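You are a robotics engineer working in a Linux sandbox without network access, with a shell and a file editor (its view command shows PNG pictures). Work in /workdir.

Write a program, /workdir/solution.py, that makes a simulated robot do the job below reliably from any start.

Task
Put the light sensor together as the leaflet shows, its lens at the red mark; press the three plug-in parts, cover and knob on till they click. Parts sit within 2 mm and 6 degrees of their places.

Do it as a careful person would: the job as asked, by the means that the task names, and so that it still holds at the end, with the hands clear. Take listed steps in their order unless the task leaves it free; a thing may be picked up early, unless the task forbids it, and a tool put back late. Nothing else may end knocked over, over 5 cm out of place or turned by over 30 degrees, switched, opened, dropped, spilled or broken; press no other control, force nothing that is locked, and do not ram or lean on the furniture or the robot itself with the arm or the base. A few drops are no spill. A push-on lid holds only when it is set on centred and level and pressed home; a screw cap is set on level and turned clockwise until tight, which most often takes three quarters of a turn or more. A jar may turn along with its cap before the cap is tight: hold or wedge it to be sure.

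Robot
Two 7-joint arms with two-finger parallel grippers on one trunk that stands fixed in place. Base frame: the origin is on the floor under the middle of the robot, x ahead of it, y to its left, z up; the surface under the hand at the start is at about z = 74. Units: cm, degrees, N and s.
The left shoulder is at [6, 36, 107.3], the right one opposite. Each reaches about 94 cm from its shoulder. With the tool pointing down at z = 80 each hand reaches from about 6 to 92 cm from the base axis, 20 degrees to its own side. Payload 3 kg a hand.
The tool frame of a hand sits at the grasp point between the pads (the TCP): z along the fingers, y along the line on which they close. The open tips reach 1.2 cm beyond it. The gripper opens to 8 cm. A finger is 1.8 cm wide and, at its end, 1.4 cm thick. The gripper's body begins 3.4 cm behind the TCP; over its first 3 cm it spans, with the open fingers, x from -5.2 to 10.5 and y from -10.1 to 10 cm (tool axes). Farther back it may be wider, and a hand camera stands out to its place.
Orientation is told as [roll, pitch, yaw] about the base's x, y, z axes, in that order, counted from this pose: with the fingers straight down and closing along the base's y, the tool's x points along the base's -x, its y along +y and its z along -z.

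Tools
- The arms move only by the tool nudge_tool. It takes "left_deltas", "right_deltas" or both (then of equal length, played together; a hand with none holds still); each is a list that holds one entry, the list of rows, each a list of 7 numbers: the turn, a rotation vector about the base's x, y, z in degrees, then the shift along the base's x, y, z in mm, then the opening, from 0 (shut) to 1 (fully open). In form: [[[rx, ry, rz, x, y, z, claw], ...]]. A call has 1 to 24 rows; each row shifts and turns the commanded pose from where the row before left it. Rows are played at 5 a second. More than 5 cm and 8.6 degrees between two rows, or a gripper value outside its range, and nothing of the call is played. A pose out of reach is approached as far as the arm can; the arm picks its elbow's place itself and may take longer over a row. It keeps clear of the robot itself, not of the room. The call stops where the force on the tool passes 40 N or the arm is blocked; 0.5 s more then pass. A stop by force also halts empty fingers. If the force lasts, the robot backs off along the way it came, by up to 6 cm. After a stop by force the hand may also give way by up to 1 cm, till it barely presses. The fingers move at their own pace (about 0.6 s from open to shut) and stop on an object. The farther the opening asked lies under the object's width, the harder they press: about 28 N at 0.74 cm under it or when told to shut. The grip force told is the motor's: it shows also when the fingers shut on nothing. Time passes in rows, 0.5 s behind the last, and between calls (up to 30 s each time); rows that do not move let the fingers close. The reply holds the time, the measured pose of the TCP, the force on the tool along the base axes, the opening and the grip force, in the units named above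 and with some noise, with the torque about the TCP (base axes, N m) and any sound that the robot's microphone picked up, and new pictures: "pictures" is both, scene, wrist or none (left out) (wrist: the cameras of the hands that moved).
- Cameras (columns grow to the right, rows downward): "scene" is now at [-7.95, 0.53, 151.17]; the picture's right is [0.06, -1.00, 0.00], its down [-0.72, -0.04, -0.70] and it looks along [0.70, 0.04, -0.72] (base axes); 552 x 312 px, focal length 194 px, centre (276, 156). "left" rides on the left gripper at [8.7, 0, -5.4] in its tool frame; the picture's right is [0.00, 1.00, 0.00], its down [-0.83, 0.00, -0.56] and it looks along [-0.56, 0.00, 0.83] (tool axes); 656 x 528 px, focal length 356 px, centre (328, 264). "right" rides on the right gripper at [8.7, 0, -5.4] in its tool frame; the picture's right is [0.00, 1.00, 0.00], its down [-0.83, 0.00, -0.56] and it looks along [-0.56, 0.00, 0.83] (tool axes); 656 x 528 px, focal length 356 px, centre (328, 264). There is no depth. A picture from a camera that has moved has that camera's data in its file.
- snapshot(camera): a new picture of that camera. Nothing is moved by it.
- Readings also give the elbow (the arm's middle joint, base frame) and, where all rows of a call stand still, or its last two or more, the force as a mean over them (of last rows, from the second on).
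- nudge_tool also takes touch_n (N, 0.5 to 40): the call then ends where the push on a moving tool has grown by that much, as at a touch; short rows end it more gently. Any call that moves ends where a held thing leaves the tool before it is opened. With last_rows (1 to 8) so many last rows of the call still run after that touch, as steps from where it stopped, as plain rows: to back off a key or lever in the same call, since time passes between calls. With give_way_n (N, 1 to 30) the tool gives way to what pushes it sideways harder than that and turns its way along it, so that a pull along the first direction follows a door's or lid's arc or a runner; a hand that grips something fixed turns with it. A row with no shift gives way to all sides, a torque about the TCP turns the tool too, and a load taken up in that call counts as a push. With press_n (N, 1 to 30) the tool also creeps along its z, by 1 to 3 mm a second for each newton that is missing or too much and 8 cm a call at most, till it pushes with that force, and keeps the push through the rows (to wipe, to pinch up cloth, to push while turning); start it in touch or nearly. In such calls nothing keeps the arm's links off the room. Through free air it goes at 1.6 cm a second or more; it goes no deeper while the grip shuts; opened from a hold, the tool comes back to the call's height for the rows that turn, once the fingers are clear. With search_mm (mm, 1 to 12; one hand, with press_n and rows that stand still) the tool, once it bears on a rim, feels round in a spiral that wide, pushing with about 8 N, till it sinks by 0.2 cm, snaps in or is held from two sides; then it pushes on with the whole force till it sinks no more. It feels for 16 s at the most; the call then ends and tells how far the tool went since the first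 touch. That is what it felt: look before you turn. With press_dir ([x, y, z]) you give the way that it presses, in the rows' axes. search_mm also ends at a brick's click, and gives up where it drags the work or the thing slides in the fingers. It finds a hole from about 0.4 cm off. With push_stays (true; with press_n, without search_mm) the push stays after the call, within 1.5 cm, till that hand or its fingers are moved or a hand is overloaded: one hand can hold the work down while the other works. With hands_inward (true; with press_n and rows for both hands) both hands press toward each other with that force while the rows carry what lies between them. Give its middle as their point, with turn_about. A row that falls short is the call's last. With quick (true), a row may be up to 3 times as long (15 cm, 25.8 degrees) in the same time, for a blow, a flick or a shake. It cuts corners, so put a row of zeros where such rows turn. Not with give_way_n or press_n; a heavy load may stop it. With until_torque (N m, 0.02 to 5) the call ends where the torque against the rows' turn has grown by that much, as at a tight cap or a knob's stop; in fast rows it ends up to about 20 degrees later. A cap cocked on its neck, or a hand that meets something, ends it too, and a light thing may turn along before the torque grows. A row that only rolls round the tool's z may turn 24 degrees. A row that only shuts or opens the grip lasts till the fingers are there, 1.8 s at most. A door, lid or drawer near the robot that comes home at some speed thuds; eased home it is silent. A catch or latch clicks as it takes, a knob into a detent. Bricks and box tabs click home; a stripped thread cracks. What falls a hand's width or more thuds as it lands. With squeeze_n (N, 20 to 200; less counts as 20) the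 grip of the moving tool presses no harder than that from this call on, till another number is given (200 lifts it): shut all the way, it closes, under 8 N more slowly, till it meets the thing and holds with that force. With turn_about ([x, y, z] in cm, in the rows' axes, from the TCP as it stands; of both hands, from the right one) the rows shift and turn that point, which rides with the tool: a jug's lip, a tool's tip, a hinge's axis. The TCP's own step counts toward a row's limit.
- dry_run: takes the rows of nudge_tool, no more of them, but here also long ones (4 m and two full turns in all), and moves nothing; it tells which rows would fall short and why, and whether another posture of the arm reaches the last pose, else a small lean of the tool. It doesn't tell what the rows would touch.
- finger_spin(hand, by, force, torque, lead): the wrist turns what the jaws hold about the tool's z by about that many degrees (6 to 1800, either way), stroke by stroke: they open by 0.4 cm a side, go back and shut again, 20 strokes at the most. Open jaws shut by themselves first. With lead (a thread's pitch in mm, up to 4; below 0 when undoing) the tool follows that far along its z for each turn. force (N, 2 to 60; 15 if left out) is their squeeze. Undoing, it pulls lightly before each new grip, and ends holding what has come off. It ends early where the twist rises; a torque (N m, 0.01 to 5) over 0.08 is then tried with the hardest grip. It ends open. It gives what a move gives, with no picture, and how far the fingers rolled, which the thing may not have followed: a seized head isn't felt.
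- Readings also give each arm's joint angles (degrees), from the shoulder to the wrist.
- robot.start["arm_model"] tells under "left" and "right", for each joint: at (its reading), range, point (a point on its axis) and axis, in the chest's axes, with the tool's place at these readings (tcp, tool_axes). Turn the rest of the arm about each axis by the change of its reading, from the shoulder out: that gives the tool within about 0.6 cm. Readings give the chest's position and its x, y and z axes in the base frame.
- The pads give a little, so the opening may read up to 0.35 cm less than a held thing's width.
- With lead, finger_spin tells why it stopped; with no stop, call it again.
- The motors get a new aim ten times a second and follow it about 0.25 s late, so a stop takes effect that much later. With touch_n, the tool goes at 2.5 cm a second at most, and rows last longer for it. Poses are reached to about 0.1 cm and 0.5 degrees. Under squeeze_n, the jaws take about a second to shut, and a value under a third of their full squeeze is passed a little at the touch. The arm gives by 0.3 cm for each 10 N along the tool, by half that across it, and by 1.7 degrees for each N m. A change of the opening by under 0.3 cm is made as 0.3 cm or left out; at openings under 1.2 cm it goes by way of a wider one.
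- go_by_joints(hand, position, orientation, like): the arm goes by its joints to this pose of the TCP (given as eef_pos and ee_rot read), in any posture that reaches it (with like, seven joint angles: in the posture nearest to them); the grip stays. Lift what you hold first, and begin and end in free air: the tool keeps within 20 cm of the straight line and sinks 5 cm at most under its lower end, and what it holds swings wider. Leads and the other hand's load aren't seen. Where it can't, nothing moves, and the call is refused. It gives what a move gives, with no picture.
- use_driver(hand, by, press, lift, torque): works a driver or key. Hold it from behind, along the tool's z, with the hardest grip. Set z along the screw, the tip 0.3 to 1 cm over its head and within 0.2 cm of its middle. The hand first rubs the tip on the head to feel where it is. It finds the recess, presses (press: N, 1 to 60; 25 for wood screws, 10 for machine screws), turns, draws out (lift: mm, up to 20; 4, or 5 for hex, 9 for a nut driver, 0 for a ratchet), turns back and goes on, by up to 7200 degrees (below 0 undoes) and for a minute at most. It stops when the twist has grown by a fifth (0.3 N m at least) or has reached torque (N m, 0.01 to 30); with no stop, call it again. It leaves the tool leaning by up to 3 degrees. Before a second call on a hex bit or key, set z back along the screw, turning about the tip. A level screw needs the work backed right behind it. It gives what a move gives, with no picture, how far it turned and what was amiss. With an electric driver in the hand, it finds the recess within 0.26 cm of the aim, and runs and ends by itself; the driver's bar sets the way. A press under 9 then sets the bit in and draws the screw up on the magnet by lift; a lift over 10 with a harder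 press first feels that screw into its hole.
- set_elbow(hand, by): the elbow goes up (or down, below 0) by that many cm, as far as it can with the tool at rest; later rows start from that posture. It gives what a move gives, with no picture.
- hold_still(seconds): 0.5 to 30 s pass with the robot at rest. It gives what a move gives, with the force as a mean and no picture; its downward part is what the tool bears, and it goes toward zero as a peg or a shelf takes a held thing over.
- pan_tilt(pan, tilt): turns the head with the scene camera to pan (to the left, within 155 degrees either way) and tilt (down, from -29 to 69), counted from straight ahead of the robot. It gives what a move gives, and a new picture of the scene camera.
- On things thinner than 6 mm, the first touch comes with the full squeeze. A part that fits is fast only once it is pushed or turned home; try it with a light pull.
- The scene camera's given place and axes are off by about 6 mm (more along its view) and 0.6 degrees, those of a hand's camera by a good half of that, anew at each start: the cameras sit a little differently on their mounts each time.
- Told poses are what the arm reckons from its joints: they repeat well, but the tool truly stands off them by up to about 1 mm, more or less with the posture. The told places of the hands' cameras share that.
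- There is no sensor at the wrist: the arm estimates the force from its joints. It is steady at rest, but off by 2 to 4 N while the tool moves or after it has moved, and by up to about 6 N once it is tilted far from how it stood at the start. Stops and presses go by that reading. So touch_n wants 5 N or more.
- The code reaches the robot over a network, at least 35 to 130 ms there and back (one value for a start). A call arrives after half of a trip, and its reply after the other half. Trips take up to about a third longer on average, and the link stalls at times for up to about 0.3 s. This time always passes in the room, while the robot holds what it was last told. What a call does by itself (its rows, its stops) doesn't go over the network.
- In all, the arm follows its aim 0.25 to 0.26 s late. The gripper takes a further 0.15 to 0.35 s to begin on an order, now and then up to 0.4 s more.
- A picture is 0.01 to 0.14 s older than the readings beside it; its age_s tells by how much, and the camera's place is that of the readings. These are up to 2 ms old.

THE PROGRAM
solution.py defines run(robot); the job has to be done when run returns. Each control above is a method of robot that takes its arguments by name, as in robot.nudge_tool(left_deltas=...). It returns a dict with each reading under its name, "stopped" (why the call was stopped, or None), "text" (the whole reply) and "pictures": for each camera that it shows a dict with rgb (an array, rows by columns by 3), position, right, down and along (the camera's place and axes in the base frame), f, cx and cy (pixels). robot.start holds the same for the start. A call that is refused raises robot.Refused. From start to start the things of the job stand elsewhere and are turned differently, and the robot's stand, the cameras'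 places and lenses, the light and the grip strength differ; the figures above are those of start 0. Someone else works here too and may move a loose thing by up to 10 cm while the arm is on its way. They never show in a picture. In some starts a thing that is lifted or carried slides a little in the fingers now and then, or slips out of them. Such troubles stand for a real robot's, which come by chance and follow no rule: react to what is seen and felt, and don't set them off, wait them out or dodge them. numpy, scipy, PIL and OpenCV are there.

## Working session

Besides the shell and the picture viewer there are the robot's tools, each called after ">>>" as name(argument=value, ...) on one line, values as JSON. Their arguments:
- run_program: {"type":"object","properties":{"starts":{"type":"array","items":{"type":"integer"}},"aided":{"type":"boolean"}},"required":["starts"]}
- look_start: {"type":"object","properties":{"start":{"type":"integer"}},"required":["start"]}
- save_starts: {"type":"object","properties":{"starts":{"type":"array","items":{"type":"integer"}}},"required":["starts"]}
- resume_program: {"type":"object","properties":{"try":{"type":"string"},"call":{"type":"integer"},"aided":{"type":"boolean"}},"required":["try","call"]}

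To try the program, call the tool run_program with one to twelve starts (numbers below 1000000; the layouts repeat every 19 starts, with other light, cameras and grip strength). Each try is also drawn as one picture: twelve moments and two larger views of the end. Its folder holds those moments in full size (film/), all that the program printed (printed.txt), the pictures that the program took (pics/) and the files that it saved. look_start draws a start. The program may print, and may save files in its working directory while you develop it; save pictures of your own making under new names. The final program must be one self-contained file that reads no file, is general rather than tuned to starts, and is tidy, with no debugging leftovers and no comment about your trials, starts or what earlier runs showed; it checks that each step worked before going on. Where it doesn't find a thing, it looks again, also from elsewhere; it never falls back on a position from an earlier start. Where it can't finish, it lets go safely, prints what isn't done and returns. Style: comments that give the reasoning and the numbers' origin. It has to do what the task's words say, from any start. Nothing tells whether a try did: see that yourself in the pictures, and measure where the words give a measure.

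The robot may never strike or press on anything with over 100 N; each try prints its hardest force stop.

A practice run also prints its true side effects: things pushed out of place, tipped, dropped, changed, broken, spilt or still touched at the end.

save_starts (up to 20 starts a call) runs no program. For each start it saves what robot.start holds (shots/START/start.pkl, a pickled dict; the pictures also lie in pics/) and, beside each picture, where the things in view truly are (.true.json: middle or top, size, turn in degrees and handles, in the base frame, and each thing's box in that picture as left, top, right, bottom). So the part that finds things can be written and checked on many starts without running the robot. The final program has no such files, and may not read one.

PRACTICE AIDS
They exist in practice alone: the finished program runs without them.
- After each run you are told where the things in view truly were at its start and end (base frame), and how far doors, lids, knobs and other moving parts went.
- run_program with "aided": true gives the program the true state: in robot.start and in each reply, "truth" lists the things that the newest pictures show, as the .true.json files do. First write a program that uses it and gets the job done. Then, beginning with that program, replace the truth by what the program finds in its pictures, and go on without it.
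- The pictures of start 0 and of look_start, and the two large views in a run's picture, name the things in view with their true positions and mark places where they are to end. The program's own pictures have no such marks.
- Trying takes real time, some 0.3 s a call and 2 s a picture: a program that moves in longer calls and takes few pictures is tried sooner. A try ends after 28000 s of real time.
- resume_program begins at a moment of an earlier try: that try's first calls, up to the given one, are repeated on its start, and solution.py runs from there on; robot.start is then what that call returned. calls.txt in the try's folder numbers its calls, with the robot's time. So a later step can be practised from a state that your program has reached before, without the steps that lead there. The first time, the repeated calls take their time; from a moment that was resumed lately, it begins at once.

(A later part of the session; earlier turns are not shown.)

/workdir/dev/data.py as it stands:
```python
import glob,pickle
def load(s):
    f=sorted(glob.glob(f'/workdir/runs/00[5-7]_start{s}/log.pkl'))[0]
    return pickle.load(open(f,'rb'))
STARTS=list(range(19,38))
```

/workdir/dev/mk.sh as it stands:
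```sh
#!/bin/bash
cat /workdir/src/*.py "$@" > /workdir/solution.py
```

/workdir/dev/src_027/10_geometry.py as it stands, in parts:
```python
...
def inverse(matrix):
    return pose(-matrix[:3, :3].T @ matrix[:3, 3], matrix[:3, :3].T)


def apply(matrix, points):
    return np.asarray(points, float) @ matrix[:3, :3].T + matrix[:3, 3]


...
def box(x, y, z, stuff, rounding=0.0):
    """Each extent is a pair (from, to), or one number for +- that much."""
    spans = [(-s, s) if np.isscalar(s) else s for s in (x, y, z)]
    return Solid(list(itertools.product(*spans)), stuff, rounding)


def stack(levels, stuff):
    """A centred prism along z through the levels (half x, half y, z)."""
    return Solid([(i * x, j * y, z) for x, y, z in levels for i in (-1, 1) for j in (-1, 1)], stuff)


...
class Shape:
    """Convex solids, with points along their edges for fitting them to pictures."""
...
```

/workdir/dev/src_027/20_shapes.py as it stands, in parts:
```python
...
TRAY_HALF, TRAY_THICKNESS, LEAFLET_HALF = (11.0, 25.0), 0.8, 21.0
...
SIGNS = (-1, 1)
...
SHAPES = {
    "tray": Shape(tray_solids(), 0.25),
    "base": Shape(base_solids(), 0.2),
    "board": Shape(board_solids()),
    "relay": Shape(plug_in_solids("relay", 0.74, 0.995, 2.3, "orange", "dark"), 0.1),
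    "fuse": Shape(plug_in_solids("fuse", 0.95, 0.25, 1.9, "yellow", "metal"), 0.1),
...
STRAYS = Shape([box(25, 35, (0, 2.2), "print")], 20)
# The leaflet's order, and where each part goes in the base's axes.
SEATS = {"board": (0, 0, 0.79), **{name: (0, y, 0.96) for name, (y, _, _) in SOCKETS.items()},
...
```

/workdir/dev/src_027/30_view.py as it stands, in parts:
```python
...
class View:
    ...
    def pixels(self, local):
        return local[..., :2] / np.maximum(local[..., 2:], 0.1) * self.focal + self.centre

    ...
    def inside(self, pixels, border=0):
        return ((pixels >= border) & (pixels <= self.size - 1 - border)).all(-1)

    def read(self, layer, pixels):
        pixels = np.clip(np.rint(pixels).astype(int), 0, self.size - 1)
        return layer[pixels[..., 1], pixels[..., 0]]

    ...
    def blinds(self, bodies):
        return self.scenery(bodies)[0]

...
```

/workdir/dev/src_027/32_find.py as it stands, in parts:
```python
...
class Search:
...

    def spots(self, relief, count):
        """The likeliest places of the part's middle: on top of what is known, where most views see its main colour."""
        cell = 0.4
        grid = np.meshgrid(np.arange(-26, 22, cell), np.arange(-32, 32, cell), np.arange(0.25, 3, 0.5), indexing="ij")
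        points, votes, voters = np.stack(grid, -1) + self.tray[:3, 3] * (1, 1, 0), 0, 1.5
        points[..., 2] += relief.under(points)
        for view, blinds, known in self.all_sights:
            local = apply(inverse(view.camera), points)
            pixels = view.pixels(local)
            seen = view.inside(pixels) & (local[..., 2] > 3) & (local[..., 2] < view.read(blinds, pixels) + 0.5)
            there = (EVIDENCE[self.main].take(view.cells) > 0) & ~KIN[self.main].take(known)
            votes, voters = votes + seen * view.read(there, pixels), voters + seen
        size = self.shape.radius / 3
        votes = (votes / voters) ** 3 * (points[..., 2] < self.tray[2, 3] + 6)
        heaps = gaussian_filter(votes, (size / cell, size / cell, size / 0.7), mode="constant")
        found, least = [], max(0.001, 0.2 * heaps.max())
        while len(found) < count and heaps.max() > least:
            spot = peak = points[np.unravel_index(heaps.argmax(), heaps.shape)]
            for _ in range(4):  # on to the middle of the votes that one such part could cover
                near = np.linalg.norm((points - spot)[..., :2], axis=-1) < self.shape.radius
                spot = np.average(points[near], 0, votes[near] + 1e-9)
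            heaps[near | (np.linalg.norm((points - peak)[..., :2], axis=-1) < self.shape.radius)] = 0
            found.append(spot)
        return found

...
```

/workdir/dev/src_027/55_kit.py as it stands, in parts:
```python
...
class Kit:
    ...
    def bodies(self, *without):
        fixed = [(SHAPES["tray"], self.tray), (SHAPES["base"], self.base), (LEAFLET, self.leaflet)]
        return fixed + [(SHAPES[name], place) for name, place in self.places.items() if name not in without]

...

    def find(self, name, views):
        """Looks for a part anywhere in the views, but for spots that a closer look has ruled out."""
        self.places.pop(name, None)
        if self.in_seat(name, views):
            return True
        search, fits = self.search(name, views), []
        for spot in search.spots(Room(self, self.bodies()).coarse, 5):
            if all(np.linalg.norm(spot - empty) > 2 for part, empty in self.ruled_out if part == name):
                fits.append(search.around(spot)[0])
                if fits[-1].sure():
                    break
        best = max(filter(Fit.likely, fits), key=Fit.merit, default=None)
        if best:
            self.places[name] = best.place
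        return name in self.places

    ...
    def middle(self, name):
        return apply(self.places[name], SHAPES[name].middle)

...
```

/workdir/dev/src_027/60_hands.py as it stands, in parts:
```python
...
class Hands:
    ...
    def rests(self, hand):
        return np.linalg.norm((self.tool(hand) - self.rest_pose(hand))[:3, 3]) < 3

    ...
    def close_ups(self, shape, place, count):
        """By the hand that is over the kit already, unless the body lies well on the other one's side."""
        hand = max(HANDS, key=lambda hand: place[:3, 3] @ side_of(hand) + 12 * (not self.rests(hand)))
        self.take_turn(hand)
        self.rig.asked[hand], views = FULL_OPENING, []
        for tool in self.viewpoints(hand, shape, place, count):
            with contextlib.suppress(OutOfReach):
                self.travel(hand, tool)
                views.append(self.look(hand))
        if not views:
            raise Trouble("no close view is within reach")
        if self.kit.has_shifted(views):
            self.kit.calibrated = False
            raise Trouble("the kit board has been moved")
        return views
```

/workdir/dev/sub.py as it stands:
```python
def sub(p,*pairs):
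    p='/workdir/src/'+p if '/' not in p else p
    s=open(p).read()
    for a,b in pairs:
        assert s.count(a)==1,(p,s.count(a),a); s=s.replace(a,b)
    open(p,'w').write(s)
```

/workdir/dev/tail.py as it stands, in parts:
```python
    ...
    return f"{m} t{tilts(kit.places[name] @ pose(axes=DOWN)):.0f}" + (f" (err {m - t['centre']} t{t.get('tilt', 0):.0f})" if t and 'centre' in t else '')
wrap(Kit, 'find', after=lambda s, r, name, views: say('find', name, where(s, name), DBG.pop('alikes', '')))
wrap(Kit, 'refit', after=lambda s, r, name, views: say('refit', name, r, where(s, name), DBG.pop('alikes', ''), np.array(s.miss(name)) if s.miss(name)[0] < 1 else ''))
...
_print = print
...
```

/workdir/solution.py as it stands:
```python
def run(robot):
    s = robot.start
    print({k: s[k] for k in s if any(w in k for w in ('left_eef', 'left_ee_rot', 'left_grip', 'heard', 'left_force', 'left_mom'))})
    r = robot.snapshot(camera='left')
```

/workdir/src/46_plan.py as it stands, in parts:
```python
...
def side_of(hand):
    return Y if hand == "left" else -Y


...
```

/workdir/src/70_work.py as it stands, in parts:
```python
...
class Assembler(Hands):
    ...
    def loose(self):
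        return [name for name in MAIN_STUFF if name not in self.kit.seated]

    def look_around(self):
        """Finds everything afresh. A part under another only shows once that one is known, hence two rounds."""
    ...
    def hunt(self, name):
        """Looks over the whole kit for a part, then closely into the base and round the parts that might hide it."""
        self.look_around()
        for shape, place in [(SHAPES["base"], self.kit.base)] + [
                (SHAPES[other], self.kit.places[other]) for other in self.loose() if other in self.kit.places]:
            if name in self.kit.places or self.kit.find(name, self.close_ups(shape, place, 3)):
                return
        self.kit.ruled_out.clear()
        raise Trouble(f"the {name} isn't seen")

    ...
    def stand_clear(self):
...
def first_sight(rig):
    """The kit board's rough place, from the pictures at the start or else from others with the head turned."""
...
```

```bash
cd /workdir && cp -r src dev/src_034 && python - <<'E'
exec(open('/workdir/dev/sub.py').read())
sub('20_shapes.py',
('''# The leaflet's order, and where''','''# Where loose parts are sought, in x from the kit board's middle: about the kit, and from there to the table's
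# near edge, which one that falls may skip toward. A patch is one hand's half of that strip.
ABOUT_KIT, BEFORE_KIT = (-26, 22), (-38, -11)
PATCHES = [Shape([box(BEFORE_KIT, (0, s * 32), (-TRAY_THICKNESS, 0), "print")], 20) for s in SIGNS]
# The leaflet's order, and where'''))
sub('32_find.py',
('def spots(self, relief, count):','def spots(self, relief, span, count):'),
('np.arange(-26, 22, cell)','np.arange(*span, cell)'))
sub('55_kit.py',
('def find(self, name, views):','def find(self, name, views, span=ABOUT_KIT):'),
('.coarse, 5):','.coarse, span, 5):'))
sub('70_work.py',
('''        """Looks over the whole kit for a part, then closely into the base and round the parts that might hide it."""
        self.look_around()
        for shape, place in [(SHAPES["base"], self.kit.base)] + [
                (SHAPES[other], self.kit.places[other]) for other in self.loose() if other in self.kit.places]:
            if name in self.kit.places or self.kit.find(name, self.close_ups(shape, place, 3)):
                return
''','''        """Looks for a part over the whole kit and the table before it, then into the base and round the other parts."""
        self.look_around()
        sites = [(patch, self.kit.tray, BEFORE_KIT) for patch in PATCHES] + [(SHAPES["base"], self.kit.base, ABOUT_KIT)]
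        sites += [(SHAPES[part], self.kit.places[part], ABOUT_KIT) for part in self.loose() if part in self.kit.places]
        for shape, place, span in sites:
            if name in self.kit.places or self.kit.find(name, self.close_ups(shape, place, 3), span):
                return
'''))
E
sed -i "s/wrap(Kit, 'find', after=lambda s, r, name, views:/wrap(Kit, 'find', after=lambda s, r, name, views, *a:/" dev/tail.py
grep -n "def box" -A14 src/10_geometry.py; grep -n "class Shape" -A40 src/10_geometry.py; grep -n "\.spots(\|\.find(" src/*.py; dev/mk.sh dev/tail.py; awk 'length>120' src/*.py; grep -n "_resume" -r dev/*.py | head
```

```text
94:def box(x, y, z, stuff, rounding=0.0):
95-    """Each extent is a pair (from, to), or one number for +- that much."""
96-    spans = [(-s, s) if np.isscalar(s) else s for s in (x, y, z)]
97-    return Solid(list(itertools.product(*spans)), stuff, rounding)
98-
99-
100-def stack(levels, stuff):
101-    """A centred prism along z through the levels (half x, half y, z)."""
102-    return Solid([(i * x, j * y, z) for x, y, z in levels for i in (-1, 1) for j in (-1, 1)], stuff)
103-
104-
105-def rod(axis, foot, levels, stuff, sides=20, twist=0):
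106-    """A round piece through the levels (radius, distance from `foot` along `axis`)."""
107-    across = unit(np.cross(axis, X if abs(axis[0]) < 0.5 else Y))
108-    ring = np.array([turn(axis, twist + 360 * k / sides) @ across for k in range(sides)])
119:class Shape:
120-    """Convex solids, with points along their edges for fitting them to pictures."""
121-
122-    def __init__(self, solids, spacing=0.15):
123-        self.solids, self.spacing = solids, spacing
124-        self.planes = np.vstack([s.planes for s in solids]).astype(np.float32)
125-        self.first_plane = np.cumsum([0] + [len(s.planes) for s in solids[:-1]])
126-        self.corners = np.vstack([s.corners for s in solids])
127-        self.low, self.high = self.corners.min(0), self.corners.max(0)
128-        self.middle = (self.low + self.high) / 2
129-        self.radius = np.linalg.norm(self.corners - self.middle, axis=1).max()
130-        self.stuffs = sorted({s.stuff for s in solids})
131-        self._sample_edges(spacing)
132-
133-    def _sample_edges(self, spacing):
134-        rows, offset = [], 0
135-        for solid in self.solids:
136-            for a, b, i, j in solid.edges:
137-                length = np.linalg.norm(solid.corners[b] - solid.corners[a])
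138-                count = max(1, int(length / spacing))
139-                rows += [(a + offset, b + offset, (k + 0.5) / count, solid.rounding,
140-                          *solid.planes[i, :3], *solid.planes[j, :3]) for k in range(count)]
141-            offset += len(solid.corners)
142-        rows = np.array(rows)
143-        a, b = self.corners[rows[:, 0].astype(int)], self.corners[rows[:, 1].astype(int)]
144-        points, one, two = a + rows[:, 2:3] * (b - a), rows[:, 4:7], rows[:, 7:10]
145-        # An edge doesn't show where a neighbouring solid carries one of its faces straight on.
146-        lean = (one * two).sum(1, keepdims=True)
147-        past_one, past_two = unit(two - lean * one), unit(one - lean * two)
148-        keep, sharp = self.distance(points) > -0.004, lean[:, 0] < 0.85
149-        for normal, past in ((one, past_one), (two, past_two)):
150-            keep &= ~(sharp & (self.distance(points + 0.03 * past - 0.01 * normal) < 0)
151-                      & (self.distance(points + 0.03 * past + 0.01 * normal) > 0))
152-        self.edge_points, self.edge_ways = points[keep], unit(b - a)[keep]
153-        self.edge_normals = one[keep], two[keep]
154-        self.edge_rounding, self.edge_sharp = rows[keep, 3:4], sharp[keep]
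155-
156-    def distance(self, points):
157-        """How far points lie outside (below 0: inside); too small, never too large, near corners."""
158-        depth = points.astype(np.float32) @ self.planes[:, :3].T + self.planes[:, 3]
159-        return np.maximum.reduceat(depth, self.first_plane, axis=1).min(1)
src/55_kit.py:114:        for spot in search.spots(Room(self, self.bodies()).coarse, span, 5):
src/70_work.py:37:                self.kit.find(name, views)
src/70_work.py:45:            if name in self.kit.places or self.kit.find(name, self.close_ups(shape, place, 3), span):
src/70_work.py:56:        if not self.kit.refit(name, self.views) and not self.kit.find(name, self.views):
src/70_work.py:62:                self.kit.find(other, self.views)
dev/good_018.py:2405:        globals().get('_resume', _run)(robot)
dev/res.py:10:def _resume(robot):
dev/t2.py:76:        globals().get('_resume', _run)(robot)
dev/tail.py:84:        globals().get('_resume', _run)(robot)
dev/tail2.py:3:def _resume(robot):
```

```bash
cd /workdir && python - <<'E'
exec(open('/workdir/dev/sub.py').read())
sub('60_hands.py',
('''        hand = max(HANDS, key=lambda hand: place[:3, 3] @ side_of(hand) + 12 * (not self.rests(hand)))
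''','''        hand = max(HANDS, key=lambda hand: apply(place, shape.middle) @ side_of(hand) + 12 * (not self.rests(hand)))
'''))
E
cat dev/res.py; cat src/50_rig.py; sed -n 150,172p runs/034_start144/calls.txt | cut -c1-120
```

```text
# res.py RUN N PART : a tail for resuming at call N with what was known then; PART is the part in work (let go in its seat)
from lib import *
import base64
run,n,part=sys.argv[1],int(sys.argv[2]),sys.argv[3]; S=shots(run); keys=sorted(S); s=S[[k for k in keys if k>n][0]]
st=pickle.load(open(f'/workdir/shots/{run.split("start")[1]}/start.pkl','rb'))
state=dict(start={k:st[k] for k in ('arm_model','chest position','chest axes')},mounts={S[k]['hand']:S[k]['mount'] for k in keys if k<=n},whites={S[k]['hand']:S[k]['white'] for k in keys if k<=n},
  **{k:s[k] for k in ('tray','base','leaflet','places','seated')})
open('/workdir/dev/tail2.py','w').write(f'''
import base64
def _resume(robot):
    s = pickle.loads(base64.b64decode({base64.b64encode(pickle.dumps(state))!r}))
    for k, v in s.pop('start').items(): robot.start.setdefault(k, v)
    kit = DBG['kit'] = Kit(s['tray']); kit.__dict__.update(s); kit.calibrated = True; kit.offered.add({part!r})
    rig = DBG['rig'] = Rig(robot); rig.asked = {{h: rig.opening(h) for h in HANDS}}; work = Assembler(rig, kit)
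    list(itertools.takewhile(work.install, [n for n in SEATS if n not in kit.seated])); work.stand_clear()
''')


# --------------------------------------------------------------------------
# The robot's controls, in terms of poses as the arms tell them
# --------------------------------------------------------------------------

class Trouble(Exception):
    """A step didn't work out; the work is taken up again from a fresh look."""


class OutOfReach(Trouble):
    """The arm has no way to a pose; it hasn't touched anything."""


FULL_OPENING, SHUT = 8.0, 0.05  # cm; empty fingers read less than SHUT
ROW_SHIFT, ROW_TURN, MOST_ROWS = 3.0, 7.0, 24  # well under the 5 cm and 8.6 degrees that a row may have
MOST_PUSH, PUSH_STEP = 32, 0.2  # N and cm; push fits need up to 30 N, and a call stops at 40
TOUCH = 6  # N; the force reading is off by up to 4 N while the tool moves
GIVE = 0.045  # cm for each N, the arm and the pads together


def difference(start, goal):
    """The turn (degrees) and the shift (cm) from one pose to another, in the base's axes."""
    return Rotation.from_matrix(goal[:3, :3] @ start[:3, :3].T).as_rotvec(degrees=True), goal[:3, 3] - start[:3, 3]


def between(start, goal):
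    """Poses along the straight line to a goal, a row apart."""
    spin, shift = difference(start, goal)
    count = int(max(np.linalg.norm(shift) / ROW_SHIFT, np.linalg.norm(spin) / ROW_TURN)) + 1
    return [pose(start[:3, 3] + t * shift, turn(spin, t) @ start[:3, :3]) for t in np.arange(1, count + 1) / count]


class Rig:
    def __init__(self, robot):
        self.robot, self.now, self.clicks = robot, robot.start, 0
        self.asked = dict.fromkeys(HANDS, FULL_OPENING)

    def tool(self, hand):
        return told_tool(self.now, hand)

    def joints(self, hand):
        return np.array(self.now[hand + "_joint angles"])

    def opening(self, hand):
        return self.now[hand + "_grip_width"]

    def call(self, control, **arguments):
        """Gives why the call was stopped, or None."""
        try:
            self.now = getattr(self.robot, control)(**arguments)
        except self.robot.Refused as refusal:
            raise Trouble(f"{control} was refused: {refusal}") from None
        self.clicks += any(sound in str(self.now.get("heard")) for sound in ("snap", "click"))
        return self.now["stopped"]

    def deltas(self, hand, rows):
        return {hand + "_deltas": [[[*map(float, row), float(self.asked[hand] / FULL_OPENING)] for row in rows]]}

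    def play(self, hand, rows, **options):
        for first in range(0, len(rows), MOST_ROWS):
            if stopped := self.call("nudge_tool", **self.deltas(hand, rows[first:first + MOST_ROWS]), **options):
                return stopped

    def in_reach(self, hand, poses):
        """Whether the arm, with its elbow where it happens to be, can follow the poses."""
        poses = poses[::-(len(poses) // MOST_ROWS + 1)][::-1]
        rows = [np.r_[spin, 10 * shift] for spin, shift in map(difference, [self.tool(hand), *poses], poses)]
        return "fall short" not in self.robot.dry_run(**self.deltas(hand, rows))["text"]

    def follow(self, hand, poses, step=ROW_SHIFT, **options):
        """Straight lines through the poses, in rows of at most `step` cm."""
        rows = []
        for start, goal in zip([self.tool(hand), *poses], poses):
            spin, shift = difference(start, goal)
            count = int(max(np.linalg.norm(shift) / step, np.linalg.norm(spin) / ROW_TURN)) + 1
            rows += [np.r_[spin, 10 * shift] / count] * count
        return self.play(hand, rows, **options)

    def move(self, hand, poses, step=ROW_SHIFT, **options):
        """As `follow`, where nothing should be in the way."""
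        if stopped := self.follow(hand, poses, step, **options):
            if "blocked" in stopped:
                self.raise_elbow(hand)
            raise Trouble(stopped)
        spin, shift = difference(self.tool(hand), poses[-1])
        if np.linalg.norm(shift) > 0.6 or np.linalg.norm(spin) > 4:
            raise Trouble(f"the {hand} hand fell short of its aim")

    def raise_elbow(self, hand):
        """The higher the elbow swings, the less it sticks out toward a wall."""
        self.call("set_elbow", hand=hand, by=6)

    def repose(self, hand, tool, joints):
        angles = Rotation.from_matrix(tool[:3, :3] @ DOWN).as_euler("xyz", degrees=True)
        self.call("go_by_joints", hand=hand, position=tool[:3, 3].tolist(), orientation=angles.tolist(),
                  like=joints.tolist())

    def settle(self, hand, goal):
        """The joints stick, so a move ends up to 0.1 cm off; a few corrections bring that to 0.03."""
        for _ in range(6):
            spin, shift = difference(self.tool(hand), goal)
            if np.linalg.norm(shift) < 0.03 and np.linalg.norm(spin) < 0.6:
                return
            self.play(hand, [0.7 * np.r_[spin * (np.linalg.norm(spin) > 0.4), 10 * shift]])

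    def probe(self, hand, shift, force, step=0.1):
        """Moves on till the push has grown by `force`, which the stop then lets off; gives the cm left to go."""
        goal = shifted(self.tool(hand), shift)
        self.follow(hand, [goal], step, touch_n=force)
        return (goal - self.tool(hand))[:3, 3] @ unit(shift)

    def push(self, hand, way):
        """Pushes down, a few N at a time, till something clicks, and lets off; `way` cm should be free before that."""
        start, clicks, bias, aim = self.tool(hand), self.clicks, self.now[hand + "_force"][2], 0
        farthest = way + 1.1 * MOST_PUSH * GIVE
        while self.clicks == clicks and self.now[hand + "_force"][2] - bias < MOST_PUSH and aim < farthest:
            aim += PUSH_STEP
            if self.play(hand, [(0, 0, 0, 0, 0, -10 * PUSH_STEP), np.zeros(6)]):
                return self.clicks > clicks  # a stop lets off by itself
        self.play(hand, [(0, 0, 0, 0, 0, 10 * (aim - (start - self.tool(hand))[2, 3]) / 3)] * 3)
        return self.clicks > clicks

    def grip(self, hand, opening):
        """The fingers begin up to 0.75 s late and take 0.6 s: four still rows and the 0.5 s behind them cover that."""
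        self.asked[hand] = min(opening, FULL_OPENING)
        self.play(hand, np.zeros((4, 6)))

    def picture(self, hand):
        self.play(hand, np.zeros((2, 6)), pictures="wrist")
        return self.now
150 285.4 s nudge_tool
151 285.8 s dry_run
152 289.4 s nudge_tool
153 290.0 s nudge_tool
154 290.9 s nudge_tool
155 291.1 s dry_run
156 292.7 s nudge_tool
157 292.9 s dry_run
158 296.3 s nudge_tool
159 297.4 s nudge_tool
160 297.8 s dry_run
161 302.8 s nudge_tool
162 303.9 s nudge_tool
163 304.1 s dry_run
164 308.0 s nudge_tool
165 309.0 s nudge_tool
166 309.3 s dry_run
167 313.6 s nudge_tool
168 314.6 s nudge_tool
169 316.1 s dry_run
170 320.9 s nudge_tool
171 322.0 s nudge_tool
172 322.2 s dry_run
```

>>> save_starts(starts=[144])

```text
shots/144: start.pkl, pics/000_scene.true.json, pics/000_right.true.json, pics/000_left.true.json
```

```bash
cd /workdir/dev && cat lib.py | head -30; python res.py 034_start144 168 relay && cd .. && python - <<'E'
t=open('/workdir/dev/tail.py').read(); r=open('/workdir/dev/tail2.py').read()
open('/workdir/dev/tail3.py','w').write(t+r.replace("[n for n in SEATS if n not in kit.seated]","[n for n in SEATS if n not in kit.seated][:1]"))
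E
dev/mk.sh dev/tail3.py; python -c "import solution"
```

```text
import sys,glob,time,pickle,os; sys.path.insert(0,'/workdir/dev')
for f in sorted(glob.glob('/workdir/src/*.py')): exec(compile(open(f).read(),f,'exec'))
from data import *
from sheet import sheet
np.set_printoptions(precision=3,suppress=True,linewidth=200)
def mkview(p):
    v=View({**p['reading'],'pictures':{p['cam']:p}},p['cam']); v.tag=p['tag']; v.raw=p['rgb']; v.reading=p['reading']
    return v
def truth(log):
    t={}
    for p in log:
        for x in p['reading'].get('truth',[]): t[x['name']]=x
    return t
def overlay(v,bodies,centre=None,w=656,h=528,k=1,blinds=None,gamma=.7,rad=1.):
    u=v.centre if centre is None else v.project(np.array([centre]))[0]; M=np.array([[-k,0,k*u[0]+w/2],[0,-k,k*u[1]+h/2]])
    im=cv2.warpAffine(v.raw,M,(w,h),flags=cv2.INTER_CUBIC)[...,::-1]; im=(255*(im/255.)**gamma).astype('u1')
    if blinds is None: blinds=np.full(v.size[::-1],1e4)
    for sh,T in bodies:
        P,_,o=v.edges(sh,T,blinds)
        for p,s in zip(v.pixels(P)@M[:,:2].T+M[:,2],o): cv2.circle(im,tuple((p*8).astype(int)),int(8*rad),(255,0,255) if s else (0,255,255),-1,cv2.LINE_AA,3)
    return im
def scene(s):
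    log=load(s); vs=[mkview(p) for p in log[3:]]; c=pickle.load(open('/workdir/dev/cal.pkl','rb'))[s]
    for v,(m,k) in zip(vs,c['cams']): v.mount,v.slack=m,k
    return log,vs,c['T'],c['B']
TN={'cover':'sensor cover','board':'circuit board','lens panel':'lens panel','relay':'relay','plug':'terminal plug','fuse':'blade fuse','socket panel':'socket panel','knob':'trimmer knob'}
def vs_truth(name,P,t):
    m=apply(P,SHAPES[name].middle); tilt=np.degrees(np.arccos(np.clip(P[2,2],-1,1)))
    return m-t['centre'],tilt-t.get('tilt',0)
PAL=np.array([dict(tray=(170,200,215),table=(255,200,120),grey=(150,150,150),metal=(190,170,190),white=(255,255,255),dark=(0,0,0),slate=(70,70,70),hole=(60,0,60),red=(0,0,255),orange=(0,130,255),yellow=(0,220,220),green=(0,220,0),board=(0,100,0),blue=(200,0,0))[k] for k in STUFFS[:-1]],'u1')
```

>>> resume_program(try="034_start144", call=168, aided=true)

```text
start 144: the program ran to its end; ended at 783 s after 233 calls; force stops 0; side effects: none; picture: runs/039_start144/film.png
truly, at the start (base frame, cm): lens panel middle [74.3, 16.6, 75.2], turned 7.0 degrees; socket panel middle [78.1, 14.3, 75.7], turned -2.0 degrees; circuit board middle [65.3, 12.1, 76.9], turned -161.0 degrees; relay middle [74.2, 3.1, 75.5], turned -21.0 degrees; blade fuse middle [78.5, -22.8, 75.1], turned 37.0 degrees; terminal plug middle [78.3, -2.7, 75.3], turned 2.0 degrees; sensor cover middle [64.3, -21.2, 76.1], turned -103.0 degrees; trimmer knob middle [78.4, -14.1, 75.4], turned -177.0 degrees; yellow cloth middle [61.6, -48.0, 75.7], its own corners [[71.7, -45.4, 74.8], [69.6, -53.5, 74.1], [56.4, -51.5, 74.1], [56.7, -37.9, 74.1]], 29% lying open; sensor base middle [69.0, -1.0, 76.7], turned -90.0 degrees; sensor kit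 board middle [69.0, -1.0, 75.1], turned -90.0 degrees; grey t-shirt middle [65.7, 46.7, 78.4], its own corners (two of the hem, then the upper outer ends) [[66.6, 37.3, 74.4], [63.8, 47.7, 74.2], [78.6, 38.6, 75.2], [59.8, 39.8, 74.1]], the middle of its top edge [69.0, 57.7, 74.4], 12% lying open
truly, at the end (base frame, cm): lens panel middle [74.3, 16.6, 75.2], turned 9.0 degrees; socket panel middle [78.1, 14.3, 75.7], turned -2.0 degrees; circuit board middle [69.1, -1.0, 77.7], turned -90.0 degrees; relay middle [69.1, 1.5, 77.0], turned -90.0 degrees; blade fuse middle [78.5, -22.8, 75.1], turned 37.0 degrees; terminal plug middle [78.3, -2.7, 75.3], turned 2.0 degrees; sensor cover middle [64.3, -21.2, 76.1], turned -104.0 degrees; grey t-shirt middle [65.7, 46.7, 78.4], its own corners (two of the hem, then the upper outer ends) [[66.6, 37.3, 74.4], [63.8, 47.7, 74.2], [78.6, 38.6, 75.2], [59.8, 39.8, 74.1]], the middle of its top edge [69.0, 57.7, 74.4], 12% lying open; yellow cloth middle [61.6, -48.0, 75.7], its own corners [[71.7, -45.4, 74.8], [69.6, -53.5, 74.1], [56.4, -51.5, 74.1], [56.7, -37.9, 74.1]], 29% lying open; folded grey t-shirt middle [50.4, 73.1, 76.9], turned -89.0 degrees; folded grey t-shirt middle [50.9, 73.7, 75.0], turned -91.0 degrees
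233 calls 2 troubles 2 seated
```

```bash
cd /workdir && grep -v OPENED runs/039_start144/log.txt | cut -c1-190; ls runs/039_start144/pics | tr '\n' ' '
```

```text
  0 INSTALL relay
  0 HUNT relay
  0 SURVEY
 28 cal [68.96 -1.05 74.77 -0.07 -0.04  0.12] [ 0.04 -0.    0.01  0.04 -0.14  0.19] [83.51 -7.6  74.12  0.39  0.02  4.99]
 28 find relay None -0.62/0.12/-1.00 -0.55/0.18/-1.26
 28 find relay None -0.62/0.12/-1.00 -0.55/0.18/-1.26
 37 find relay [33.48 -5.78 74.75] t89 (err [-0.02 -0.08  0.05] t90) 0.45/0.71/1.00 0.07/0.38/0.11
 46 refit relay True [33.58 -5.7  74.71] t90 (err [0.08 0.   0.01] t90) 0.57/0.60/1.00 0.20/0.42/0.28 
 46 route relay 1.78 right y2.0 c0.23 g0.50 s0.11 > x1.5 c0.27 g0.35 s0.00 t0 H
 46 PICK relay right
 50   onto right relay fit 12.3/0.61/0.60 y2.0 c0.23 g0.50 s0.11 
 56   probe right 1.49 F6 left 0.01 drift [-0.01 -0.01  0.  ]  [0.7, -0.3, -1.1]
 57   grip right 0.00 -> 1.92 42.9N
 59   hold relay [-0.03  0.01  0.07  0.22  0.35  0.17] c0.21 1.92 err [ 0.04  0.06 -0.03]
 59 route relay 1.65 right y2.0 c0.21 g0.50 s0.11 > x1.5 c0.27 g0.35 s0.00 t0 H
 59 HAND_OVER
 63   hold relay [-0.01  0.01  0.01  0.18 -0.29  0.22] c0.20 1.92 err [-0.03 -0.09 -0.14]
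 72   onto left relay fit 10.2/0.90/0.80 x1.5 c0.27 g0.35 s0.00 
 75   probe left 0.87 F6 left -0.08 drift [ 0.09 -0.02 -0.03]  [0.3, -0.8, -0.2]
 76   grip left 0.00 -> 1.4 43.2N
 85   hold relay [ 0.07  0.01  0.01  0.02 -2.16  0.17] c0.23 1.4 err [-0.05 -0.    0.04]
 85 route relay 0.39 left x1.5 c0.23 g0.35 s0.00 > x1.5 c0.23 g0.35 s0.00 t2
 85   FINAL relay short 0.00 gap 0.35 tipz 1.66
 85 INSERT
 87   CALL nudge_tool stopped in row 19 (left hand): the held thing left the tool; the commanded pose is now the measured one []
 87 !! relay: stopped in row 19 (left hand): the held thing left the tool; the commanded pose is now the measured one
101 refit relay False [63.9   0.97 75.98] t29 (err [  0.1  -10.63   0.08] t180) -0.63/0.16/-1.00 -0.62/0.19/-1.13 
101 find relay None 0.06/0.53/1.00 -0.17/0.19/-1.96
101 !! relay: the relay isn't where it was thought to be
101 HUNT relay
101 SURVEY
129 cal [68.97 -1.04 74.76 -0.08 -0.04  0.12] [ 0.04 -0.01  0.01  0.03 -0.1   0.21] [83.53 -7.61 74.11  0.36  0.02  4.95]
129 find relay [63.71 11.59 75.89] t180 (err [-0.09 -0.01 -0.01] t180) 0.52/0.80/1.00 0.23/0.39/0.29
142 refit relay True [63.7  11.6  75.89] t180 (err [-0.1   0.   -0.01] t180) 0.70/0.82/1.00 0.45/0.30/0.34 
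142 route relay 1.85 right y2.0 c0.18 g0.50 s0.00 > x1.5 c0.19 g0.35 s0.00 t15 H
142 PICK relay right
151   onto right relay fit 13.4/0.66/0.77 y2.0 c0.18 g0.50 s0.00 
159   probe right 1.72 F6 left -0.03 drift [-0.03  0.01  0.  ]  [1.3, -0.9, -0.1]
160   grip right 0.00 -> 1.89 42.9N
162   hold relay [ 0.05  0.01  0.02 -0.03  0.34  0.28] c0.17 1.89 err [-0.12  0.02 -0.06]
162 route relay 1.83 right y2.0 c0.17 g0.50 s0.00 > x1.5 c0.19 g0.35 s0.00 t15 H
162 HAND_OVER
166   hold relay [ 0.01  0.01 -0.01  0.01 -0.44  0.32] c0.17 1.89 err [-0.09  0.02 -0.15]
175   onto left relay fit 8.6/0.76/0.80 x1.5 c0.19 g0.35 s0.00 
183   probe left 1.29 F6 left 0.04 drift [-0.01 -0.    0.04]  [2.2, -1.3, 0.5]
184   grip left 0.00 -> 1.4 42.7N
193   hold relay [ 0.01  0.01  0.    0.58 -0.72  0.01] c0.21 1.4 err [-0.01 -0.03  0.03]
193 route relay 0.43 left x1.5 c0.21 g0.35 s0.00 > x1.5 c0.21 g0.35 s0.00 t14
193   FINAL relay short 0.00 gap 0.35 tipz 1.62
193 INSERT
197   hold relay [ 0.01  0.01  0.04  0.26 -1.65  0.05] c0.20 1.4 err [-0.04 -0.   -0.04]
205   hold relay [-0.01  0.01  0.01  0.37 -0.2   0.01] c0.19 1.4 err [-0.08 -0.01 -0.05]
213   probe left 0.98 F8 left 0.29 drift [ 0.04  0.1  -0.  ]  [-1.3, 2.1, 5.3]
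217   CALL nudge_tool  ['heard: snap']
218   push left way 0.14 True moved [ 0.   -0.01 -0.1 ] maxF 19.8 [-2.7, 2.5, 8.3]
229 refit relay True [69.03  1.41 76.89] t1 (err [-0.07 -0.09 -0.11] t0) edges 0.87/0.78 [0.03 0.01 0.79]
233 END pics 32 cpu 83
202_left.json 202_left.png 205_left.json 205_left.png 209_left.json 209_left.png 212_left.json 212_left.png 215_left.json 215_left.png 223_right.json 223_right.png 226_right.json 226_right.png 229_right.json 229_right.png 233_right.json 233_right.png 237_right.json 237_right.png 240_right.json 240_right.png 243_right.json 243_right.png 246_right.json 246_right.png 250_right.json 250_right.png 253_right.json 253_right.png 256_right.json 256_right.png 267_right.json 267_right.png 271_right.json 271_right.png 276_left.json 276_left.png 278_left.json 278_left.png 280_left.json 280_left.png 295_left.json 295_left.png 298_left.json 298_left.png 304_left.json 304_left.png 309_left.json 309_left.png 312_left.json 312_left.png 315_left.json 315_left.png 318_left.json 318_left.png 322_left.json 322_left.png 325_left.json 325_left.png 332_right.json 332_right.png 335_right.json 335_right.png 339_right.json 339_right.png 342_right.json 342_right.png 350_left.json 350_left.png 353_left.json 353_left.png 356_left.json 356_left.png 365_right.json 365_right.png 377_right.json 377_right.png 382_right.json 382_right.png 386_left.json 386_left.png 388_left.json 388_left.png 390_left.json 390_left.png 410_left.json 410_left.png 414_left.json 414_left.png 422_left.json 422_left.png 441_left.json 441_left.png 444_left.json 444_left.png 447_left.json 447_left.png 
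```

```bash
cd /workdir && cat > dev/tail4.py <<'E'

def _resume(robot):
    rig = DBG['rig'] = Rig(robot); work = Assembler(rig, Kit(first_sight(rig))); work.look_around()
    for patch in PATCHES:
        views = work.close_ups(patch, work.kit.tray, 3); out = []
        for name in MAIN_STUFF:
            keep = dict(work.kit.places)
            if work.kit.find(name, views, BEFORE_KIT): out.append((name, (work.kit.middle(name) - work.kit.tray[:3, 3]).round(1).tolist()))
            work.kit.places = keep
        g = np.stack(np.meshgrid(np.arange(-38, -11, 1.), np.arange(patch.low[1], patch.high[1], 1.), [0.0]), -1).reshape(-1, 3) + work.kit.tray[:3, 3]
        n = 0
        for v in views:
            l = apply(inverse(v.camera), g); p = v.pixels(l); n = n + (v.inside(p) & (l[:, 2] < v.read(v.blinds(work.kit.bodies()), p)))
        _print(len(views), 'views; seen by >=1,2,3:', [round(float((n >= k).mean()), 2) for k in (1, 2, 3)], 'false', out)
    work.stand_clear()
E
cat dev/tail.py dev/tail4.py > dev/tail3.py; dev/mk.sh dev/tail3.py; python -c "import solution"; rm -f log.txt
```

```text
(no output)
```

>>> run_program(starts=[114,119,122,125,128,131], aided=true)

```text
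start 114: the program ran to its end; ended at 138 s after 55 calls; force stops 0; side effects: none; picture: runs/040_start114/film.png
truly, at the start (base frame, cm): lens panel middle [79.0, -3.2, 75.2], turned 179.0 degrees; socket panel middle [69.6, 17.8, 75.7], turned -12.0 degrees; circuit board middle [73.5, 11.5, 77.7], turned -90.0 degrees; relay middle [76.1, 3.7, 75.5], turned 68.0 degrees; blade fuse middle [79.1, -8.7, 75.1], turned -117.0 degrees; terminal plug middle [73.9, -14.5, 75.3], turned -165.0 degrees; sensor cover middle [64.5, -16.0, 76.1], turned -88.0 degrees; trimmer knob middle [80.9, -13.6, 74.6], turned 179.0 degrees; yellow cloth middle [61.6, -47.9, 75.7], its own corners [[71.7, -45.4, 74.8], [69.6, -53.4, 74.1], [56.4, -51.5, 74.1], [56.7, -37.9, 74.1]], 29% lying open; sensor base middle [69.0, -1.0, 76.7], turned -90.0 degrees; sensor kit board middle [69.0, -1.0, 75.1], turned -90.0 degrees; grey t-shirt middle [65.7, 46.7, 78.4], its own corners (two of the hem, then the upper outer ends) [[66.6, 37.3, 74.4], [63.8, 47.8, 74.2], [78.6, 38.7, 75.2], [59.7, 39.8, 74.1]], the middle of its top edge [68.9, 57.8, 74.4], 12% lying open; sensor leaflet middle [94.2, -0.1, 87.3], turned -87.0 degrees
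truly, at the end (base frame, cm): socket panel middle [69.6, 17.8, 75.7], turned -12.0 degrees; circuit board middle [73.5, 11.5, 77.7], turned -90.0 degrees; sensor cover middle [64.5, -16.0, 76.1], turned -88.0 degrees; grey t-shirt middle [65.7, 46.7, 78.4], its own corners (two of the hem, then the upper outer ends) [[66.6, 37.3, 74.4], [63.8, 47.8, 74.2], [78.6, 38.7, 75.2], [59.7, 39.8, 74.1]], the middle of its top edge [68.9, 57.8, 74.4], 12% lying open; yellow cloth middle [61.6, -47.9, 75.7], its own corners [[71.7, -45.4, 74.8], [69.6, -53.4, 74.1], [56.4, -51.5, 74.1], [56.7, -37.9, 74.1]], 29% lying open; folded grey t-shirt middle [50.3, 73.1, 76.9], turned -89.0 degrees; folded grey t-shirt middle [50.9, 73.8, 75.0], turned -91.0 degrees
3 views; seen by >=1,2,3: [1.0, 0.92, 0.76] false [('socket panel', [-39.0, 23.5, 4.3])]
3 views; seen by >=1,2,3: [1.0, 0.92, 0.76] false [('fuse', [-15.8, -31.7, 3.0])]
55 calls 0 troubles 0 seated

start 119: the program ran to its end; ended at 139 s after 55 calls; force stops 0; side effects: none; picture: runs/040_start119/film.png
truly, at the start (base frame, cm): lens panel middle [73.5, 14.9, 76.5], turned -90.0 degrees; socket panel middle [65.0, 13.8, 76.5], turned -90.0 degrees; circuit board middle [75.4, 10.7, 77.5], turned -175.0 degrees; relay middle [82.0, -10.1, 75.1], turned 91.0 degrees; blade fuse middle [81.7, -16.1, 74.3], turned -149.0 degrees; terminal plug middle [76.8, -17.4, 75.3], turned -47.0 degrees; sensor cover middle [66.7, -27.2, 76.1], turned -111.0 degrees; trimmer knob middle [75.2, -5.1, 75.4], turned 171.0 degrees; sensor base middle [69.0, -6.0, 76.7], turned -90.0 degrees; sensor kit board middle [69.0, -6.0, 75.1], turned -90.0 degrees; grey t-shirt middle [65.7, 41.7, 78.4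], its own corners (two of the hem, then the upper outer ends) [[66.6, 32.3, 74.4], [63.8, 42.8, 74.2], [78.6, 33.7, 75.2], [59.7, 34.8, 74.1]], the middle of its top edge [68.9, 52.8, 74.4], 12% lying open; yellow cloth middle [61.6, -52.9, 75.7], its own corners [[71.7, -50.4, 74.8], [69.7, -58.4, 74.1], [56.4, -56.5, 74.1], [56.7, -42.9, 74.1]], 29% lying open
truly, at the end (base frame, cm): circuit board middle [75.4, 10.7, 77.5], turned -175.0 degrees; sensor cover middle [66.7, -27.2, 76.1], turned -111.0 degrees; grey t-shirt middle [65.7, 41.7, 78.4], its own corners (two of the hem, then the upper outer ends) [[66.6, 32.3, 74.4], [63.8, 42.8, 74.2], [78.6, 33.7, 75.2], [59.7, 34.8, 74.1]], the middle of its top edge [68.9, 52.8, 74.4], 12% lying open; yellow cloth middle [61.6, -52.9, 75.7], its own corners [[71.7, -50.4, 74.8], [69.7, -58.4, 74.1], [56.4, -56.5, 74.1], [56.7, -42.9, 74.1]], 29% lying open; folded grey t-shirt middle [50.3, 68.1, 76.9], turned -89.0 degrees; folded grey t-shirt middle [50.9, 68.8, 75.0], turned -91.0 degrees
3 views; seen by >=1,2,3: [0.99, 0.88, 0.73] false []
3 views; seen by >=1,2,3: [1.0, 0.9, 0.73] false [('fuse', [-15.7, -31.8, 2.7])]
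55 calls 0 troubles 0 seated

start 122: the program ran to its end; ended at 139 s after 55 calls; force stops 0; side effects: none; picture: runs/040_start122/film.png
truly, at the start (base frame, cm): lens panel middle [74.1, 14.8, 75.2], turned 172.0 degrees; socket panel middle [59.5, 14.9, 75.7], turned -103.0 degrees; circuit board middle [73.9, 5.5, 77.1], turned -72.0 degrees; relay middle [76.3, -5.0, 75.0], turned -81.0 degrees; blade fuse middle [71.1, -16.3, 75.1], turned 38.0 degrees; terminal plug middle [67.2, -19.7, 75.3], turned -46.0 degrees; sensor cover middle [60.8, -19.7, 76.1], turned 78.0 degrees; trimmer knob middle [71.2, -7.1, 75.4], turned -117.0 degrees; grey t-shirt middle [60.7, 46.7, 78.4], its own corners (two of the hem, then the upper outer ends) [[61.6, 37.3, 74.4], [58.8, 47.8, 74.2], [73.6, 38.7, 75.2], [54.7, 39.8, 74.1]], the middle of its top edge [63.9, 57.8, 74.4], 12% lying open; yellow cloth middle [56.6, -47.9, 75.7], its own corners [[66.7, -45.4, 74.8], [64.6, -53.4, 74.1], [51.4, -51.5, 74.1], [51.7, -37.9, 74.1]], 29% lying open; sensor base middle [64.0, -1.0, 76.7], turned -90.0 degrees; sensor kit board middle [64.0, -1.0, 75.1], turned -90.0 degrees
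truly, at the end (base frame, cm): circuit board middle [73.9, 5.5, 77.1], turned -72.0 degrees; sensor cover middle [60.8, -19.7, 76.1], turned 78.0 degrees; grey t-shirt middle [60.7, 46.7, 78.4], its own corners (two of the hem, then the upper outer ends) [[61.6, 37.3, 74.4], [58.8, 47.8, 74.2], [73.6, 38.7, 75.2], [54.7, 39.8, 74.1]], the middle of its top edge [63.9, 57.8, 74.4], 12% lying open; yellow cloth middle [56.6, -47.9, 75.7], its own corners [[66.7, -45.4, 74.8], [64.6, -53.4, 74.1], [51.4, -51.5, 74.1], [51.7, -37.9, 74.1]], 29% lying open; folded grey t-shirt middle [45.3, 73.1, 76.9], turned -89.0 degrees; folded grey t-shirt middle [45.9, 73.8, 75.0], turned -91.0 degrees
3 views; seen by >=1,2,3: [0.99, 0.89, 0.76] false []
3 views; seen by >=1,2,3: [1.0, 0.97, 0.71] false [('fuse', [-13.4, -31.7, 3.1])]
55 calls 0 troubles 0 seated

start 125: the program ran to its end; ended at 139 s after 55 calls; force stops 0; side effects: none; picture: runs/040_start125/film.png
truly, at the start (base frame, cm): lens panel middle [74.3, 16.7, 75.2], turned 7.0 degrees; socket panel middle [78.1, 14.4, 75.7], turned -2.0 degrees; circuit board middle [65.3, 12.1, 76.9], turned -161.0 degrees; relay middle [74.2, 3.1, 75.5], turned -21.0 degrees; blade fuse middle [78.5, -22.8, 75.1], turned 37.0 degrees; terminal plug middle [78.3, -2.7, 75.3], turned 2.0 degrees; sensor cover middle [64.3, -21.2, 76.1], turned -103.0 degrees; trimmer knob middle [78.4, -14.1, 75.4], turned -177.0 degrees; yellow cloth middle [61.6, -47.9, 75.7], its own corners [[71.7, -45.4, 74.8], [69.6, -53.4, 74.1], [56.4, -51.5, 74.1], [56.7, -37.9, 74.1]], 29% lying open; sensor base middle [69.0, -1.0, 76.7], turned -90.0 degrees; sensor kit board middle [69.0, -1.0, 75.1], turned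 -90.0 degrees; grey t-shirt middle [65.7, 46.7, 78.4], its own corners (two of the hem, then the upper outer ends) [[66.6, 37.3, 74.4], [63.8, 47.8, 74.2], [78.6, 38.7, 75.2], [59.7, 39.8, 74.1]], the middle of its top edge [68.9, 57.8, 74.4], 12% lying open; sensor leaflet middle [92.9, -6.9, 87.3], turned -86.0 degrees
truly, at the end (base frame, cm): lens panel middle [74.3, 16.7, 75.2], turned 7.0 degrees; socket panel middle [78.1, 14.4, 75.7], turned -2.0 degrees; circuit board middle [65.3, 12.1, 76.9], turned -161.0 degrees; blade fuse middle [78.5, -22.8, 75.1], turned 37.0 degrees; sensor cover middle [64.3, -21.2, 76.1], turned -103.0 degrees; grey t-shirt middle [65.7, 46.7, 78.4], its own corners (two of the hem, then the upper outer ends) [[66.6, 37.3, 74.4], [63.8, 47.8, 74.2], [78.6, 38.7, 75.2], [59.7, 39.8, 74.1]], the middle of its top edge [68.9, 57.8, 74.4], 12% lying open; yellow cloth middle [61.6, -47.9, 75.7], its own corners [[71.7, -45.4, 74.8], [69.6, -53.4, 74.1], [56.4, -51.5, 74.1], [56.7, -37.9, 74.1]], 29% lying open; folded grey t-shirt middle [50.3, 73.1, 76.9], turned -89.0 degrees; folded grey t-shirt middle [50.9, 73.8, 75.0], turned -91.0 degrees
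3 views; seen by >=1,2,3: [1.0, 0.91, 0.73] false [('socket panel', [-40.0, 24.1, 3.7])]
3 views; seen by >=1,2,3: [1.0, 0.9, 0.73] false [('fuse', [-15.9, -32.6, 3.3])]
55 calls 0 troubles 0 seated

start 128: the program ran to its end; ended at 140 s after 55 calls; force stops 0; side effects: none; picture: runs/040_start128/film.png
truly, at the start (base frame, cm): lens panel middle [70.4, -2.2, 75.2], turned -140.0 degrees; socket panel middle [65.1, 13.8, 75.7], turned 23.0 degrees; circuit board middle [72.7, 14.5, 77.3], turned 174.0 degrees; relay middle [74.8, -12.0, 75.5], turned -142.0 degrees; blade fuse middle [69.6, -13.7, 75.1], turned -164.0 degrees; terminal plug middle [73.0, -15.5, 75.3], turned -79.0 degrees; sensor cover middle [59.6, -21.9, 76.1], turned -176.0 degrees; trimmer knob middle [69.7, 6.9, 75.4], turned 101.0 degrees; sensor base middle [64.0, -1.0, 76.7], turned -90.0 degrees; sensor kit board middle [64.0, -1.0, 75.1], turned -90.0 degrees; yellow cloth middle [56.6, -48.0, 75.7], its own corners [[66.7, -45.4, 74.8], [64.6, -53.5, 74.1], [51.4, -51.5, 74.1], [51.7, -37.9, 74.1]], 29% lying open; sensor leaflet middle [88.9, 1.1, 87.3], turned -92.0 degrees; grey t-shirt middle [60.7, 46.7, 78.4], its own corners (two of the hem, then the upper outer ends) [[61.6, 37.3, 74.4], [58.8, 47.7, 74.2], [73.6, 38.6, 75.2], [54.8, 39.8, 74.1]], the middle of its top edge [64.0, 57.7, 74.4], 12% lying open
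truly, at the end (base frame, cm): lens panel middle [70.4, -2.2, 75.2], turned -140.0 degrees; socket panel middle [65.1, 13.8, 75.7], turned 23.0 degrees; circuit board middle [72.7, 14.5, 77.3], turned 174.0 degrees; sensor cover middle [59.6, -21.9, 76.1], turned -176.0 degrees; grey t-shirt middle [60.7, 46.7, 78.4], its own corners (two of the hem, then the upper outer ends) [[61.6, 37.3, 74.4], [58.8, 47.7, 74.2], [73.6, 38.6, 75.2], [54.8, 39.8, 74.1]], the middle of its top edge [64.0, 57.7, 74.4], 12% lying open; yellow cloth middle [56.6, -48.0, 75.7], its own corners [[66.7, -45.4, 74.8], [64.6, -53.5, 74.1], [51.4, -51.5, 74.1], [51.7, -37.9, 74.1]], 29% lying open; folded grey t-shirt middle [45.4, 73.1, 76.9], turned -89.0 degrees; folded grey t-shirt middle [45.9, 73.7, 75.0], turned -91.0 degrees
3 views; seen by >=1,2,3: [0.98, 0.86, 0.68] false []
3 views; seen by >=1,2,3: [1.0, 0.98, 0.74] false [('fuse', [-12.1, -31.6, 4.1])]
55 calls 0 troubles 0 seated

start 131: the program ran to its end; ended at 143 s after 55 calls; force stops 0; side effects: none; picture: runs/040_start131/film.png
truly, at the start (base frame, cm): lens panel middle [73.9, 8.3, 75.2], turned -178.0 degrees; socket panel middle [71.5, -3.4, 75.7], turned -61.0 degrees; circuit board middle [65.3, 16.6, 77.4], turned -117.0 degrees; relay middle [71.2, -6.8, 75.5], turned 127.0 degrees; blade fuse middle [73.3, -14.2, 75.1], turned 177.0 degrees; terminal plug middle [76.3, -12.8, 74.5], turned -160.0 degrees; sensor cover middle [59.9, -9.9, 76.1], turned -129.0 degrees; trimmer knob middle [58.8, 22.5, 75.4], turned 11.0 degrees; grey t-shirt middle [60.7, 51.7, 78.4], its own corners (two of the hem, then the upper outer ends) [[61.5, 42.3, 74.4], [58.8, 52.8, 74.2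], [73.6, 43.7, 75.2], [54.7, 44.8, 74.1]], the middle of its top edge [63.9, 62.8, 74.4], 12% lying open; sensor base middle [64.0, 4.0, 76.7], turned -90.0 degrees; yellow cloth middle [56.6, -42.9, 75.7], its own corners [[66.7, -40.4, 74.8], [64.6, -48.4, 74.1], [51.4, -46.5, 74.1], [51.7, -32.9, 74.1]], 29% lying open; sensor kit board middle [64.0, 4.0, 75.1], turned -90.0 degrees
truly, at the end (base frame, cm): lens panel middle [73.9, 8.3, 75.2], turned -178.0 degrees; socket panel middle [71.5, -3.4, 75.7], turned -61.0 degrees; circuit board middle [65.3, 16.6, 77.4], turned -117.0 degrees; blade fuse middle [73.3, -14.2, 75.1], turned 177.0 degrees; terminal plug middle [76.3, -12.8, 74.5], turned -160.0 degrees; sensor cover middle [59.9, -9.9, 76.1], turned -129.0 degrees; grey t-shirt middle [60.7, 51.7, 78.4], its own corners (two of the hem, then the upper outer ends) [[61.5, 42.3, 74.4], [58.8, 52.8, 74.2], [73.6, 43.7, 75.2], [54.7, 44.8, 74.1]], the middle of its top edge [63.9, 62.8, 74.4], 12% lying open; yellow cloth middle [56.6, -42.9, 75.7], its own corners [[66.7, -40.4, 74.8], [64.6, -48.4, 74.1], [51.4, -46.5, 74.1], [51.7, -32.9, 74.1]], 29% lying open; folded grey t-shirt middle [45.3, 78.1, 76.9], turned -89.0 degrees; folded grey t-shirt middle [45.9, 78.8, 75.0], turned -91.0 degrees
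3 views; seen by >=1,2,3: [1.0, 0.91, 0.74] false []
3 views; seen by >=1,2,3: [1.0, 0.98, 0.73] false [('fuse', [-14.2, -32.3, 3.7])]
55 calls 0 troubles 0 seated
```

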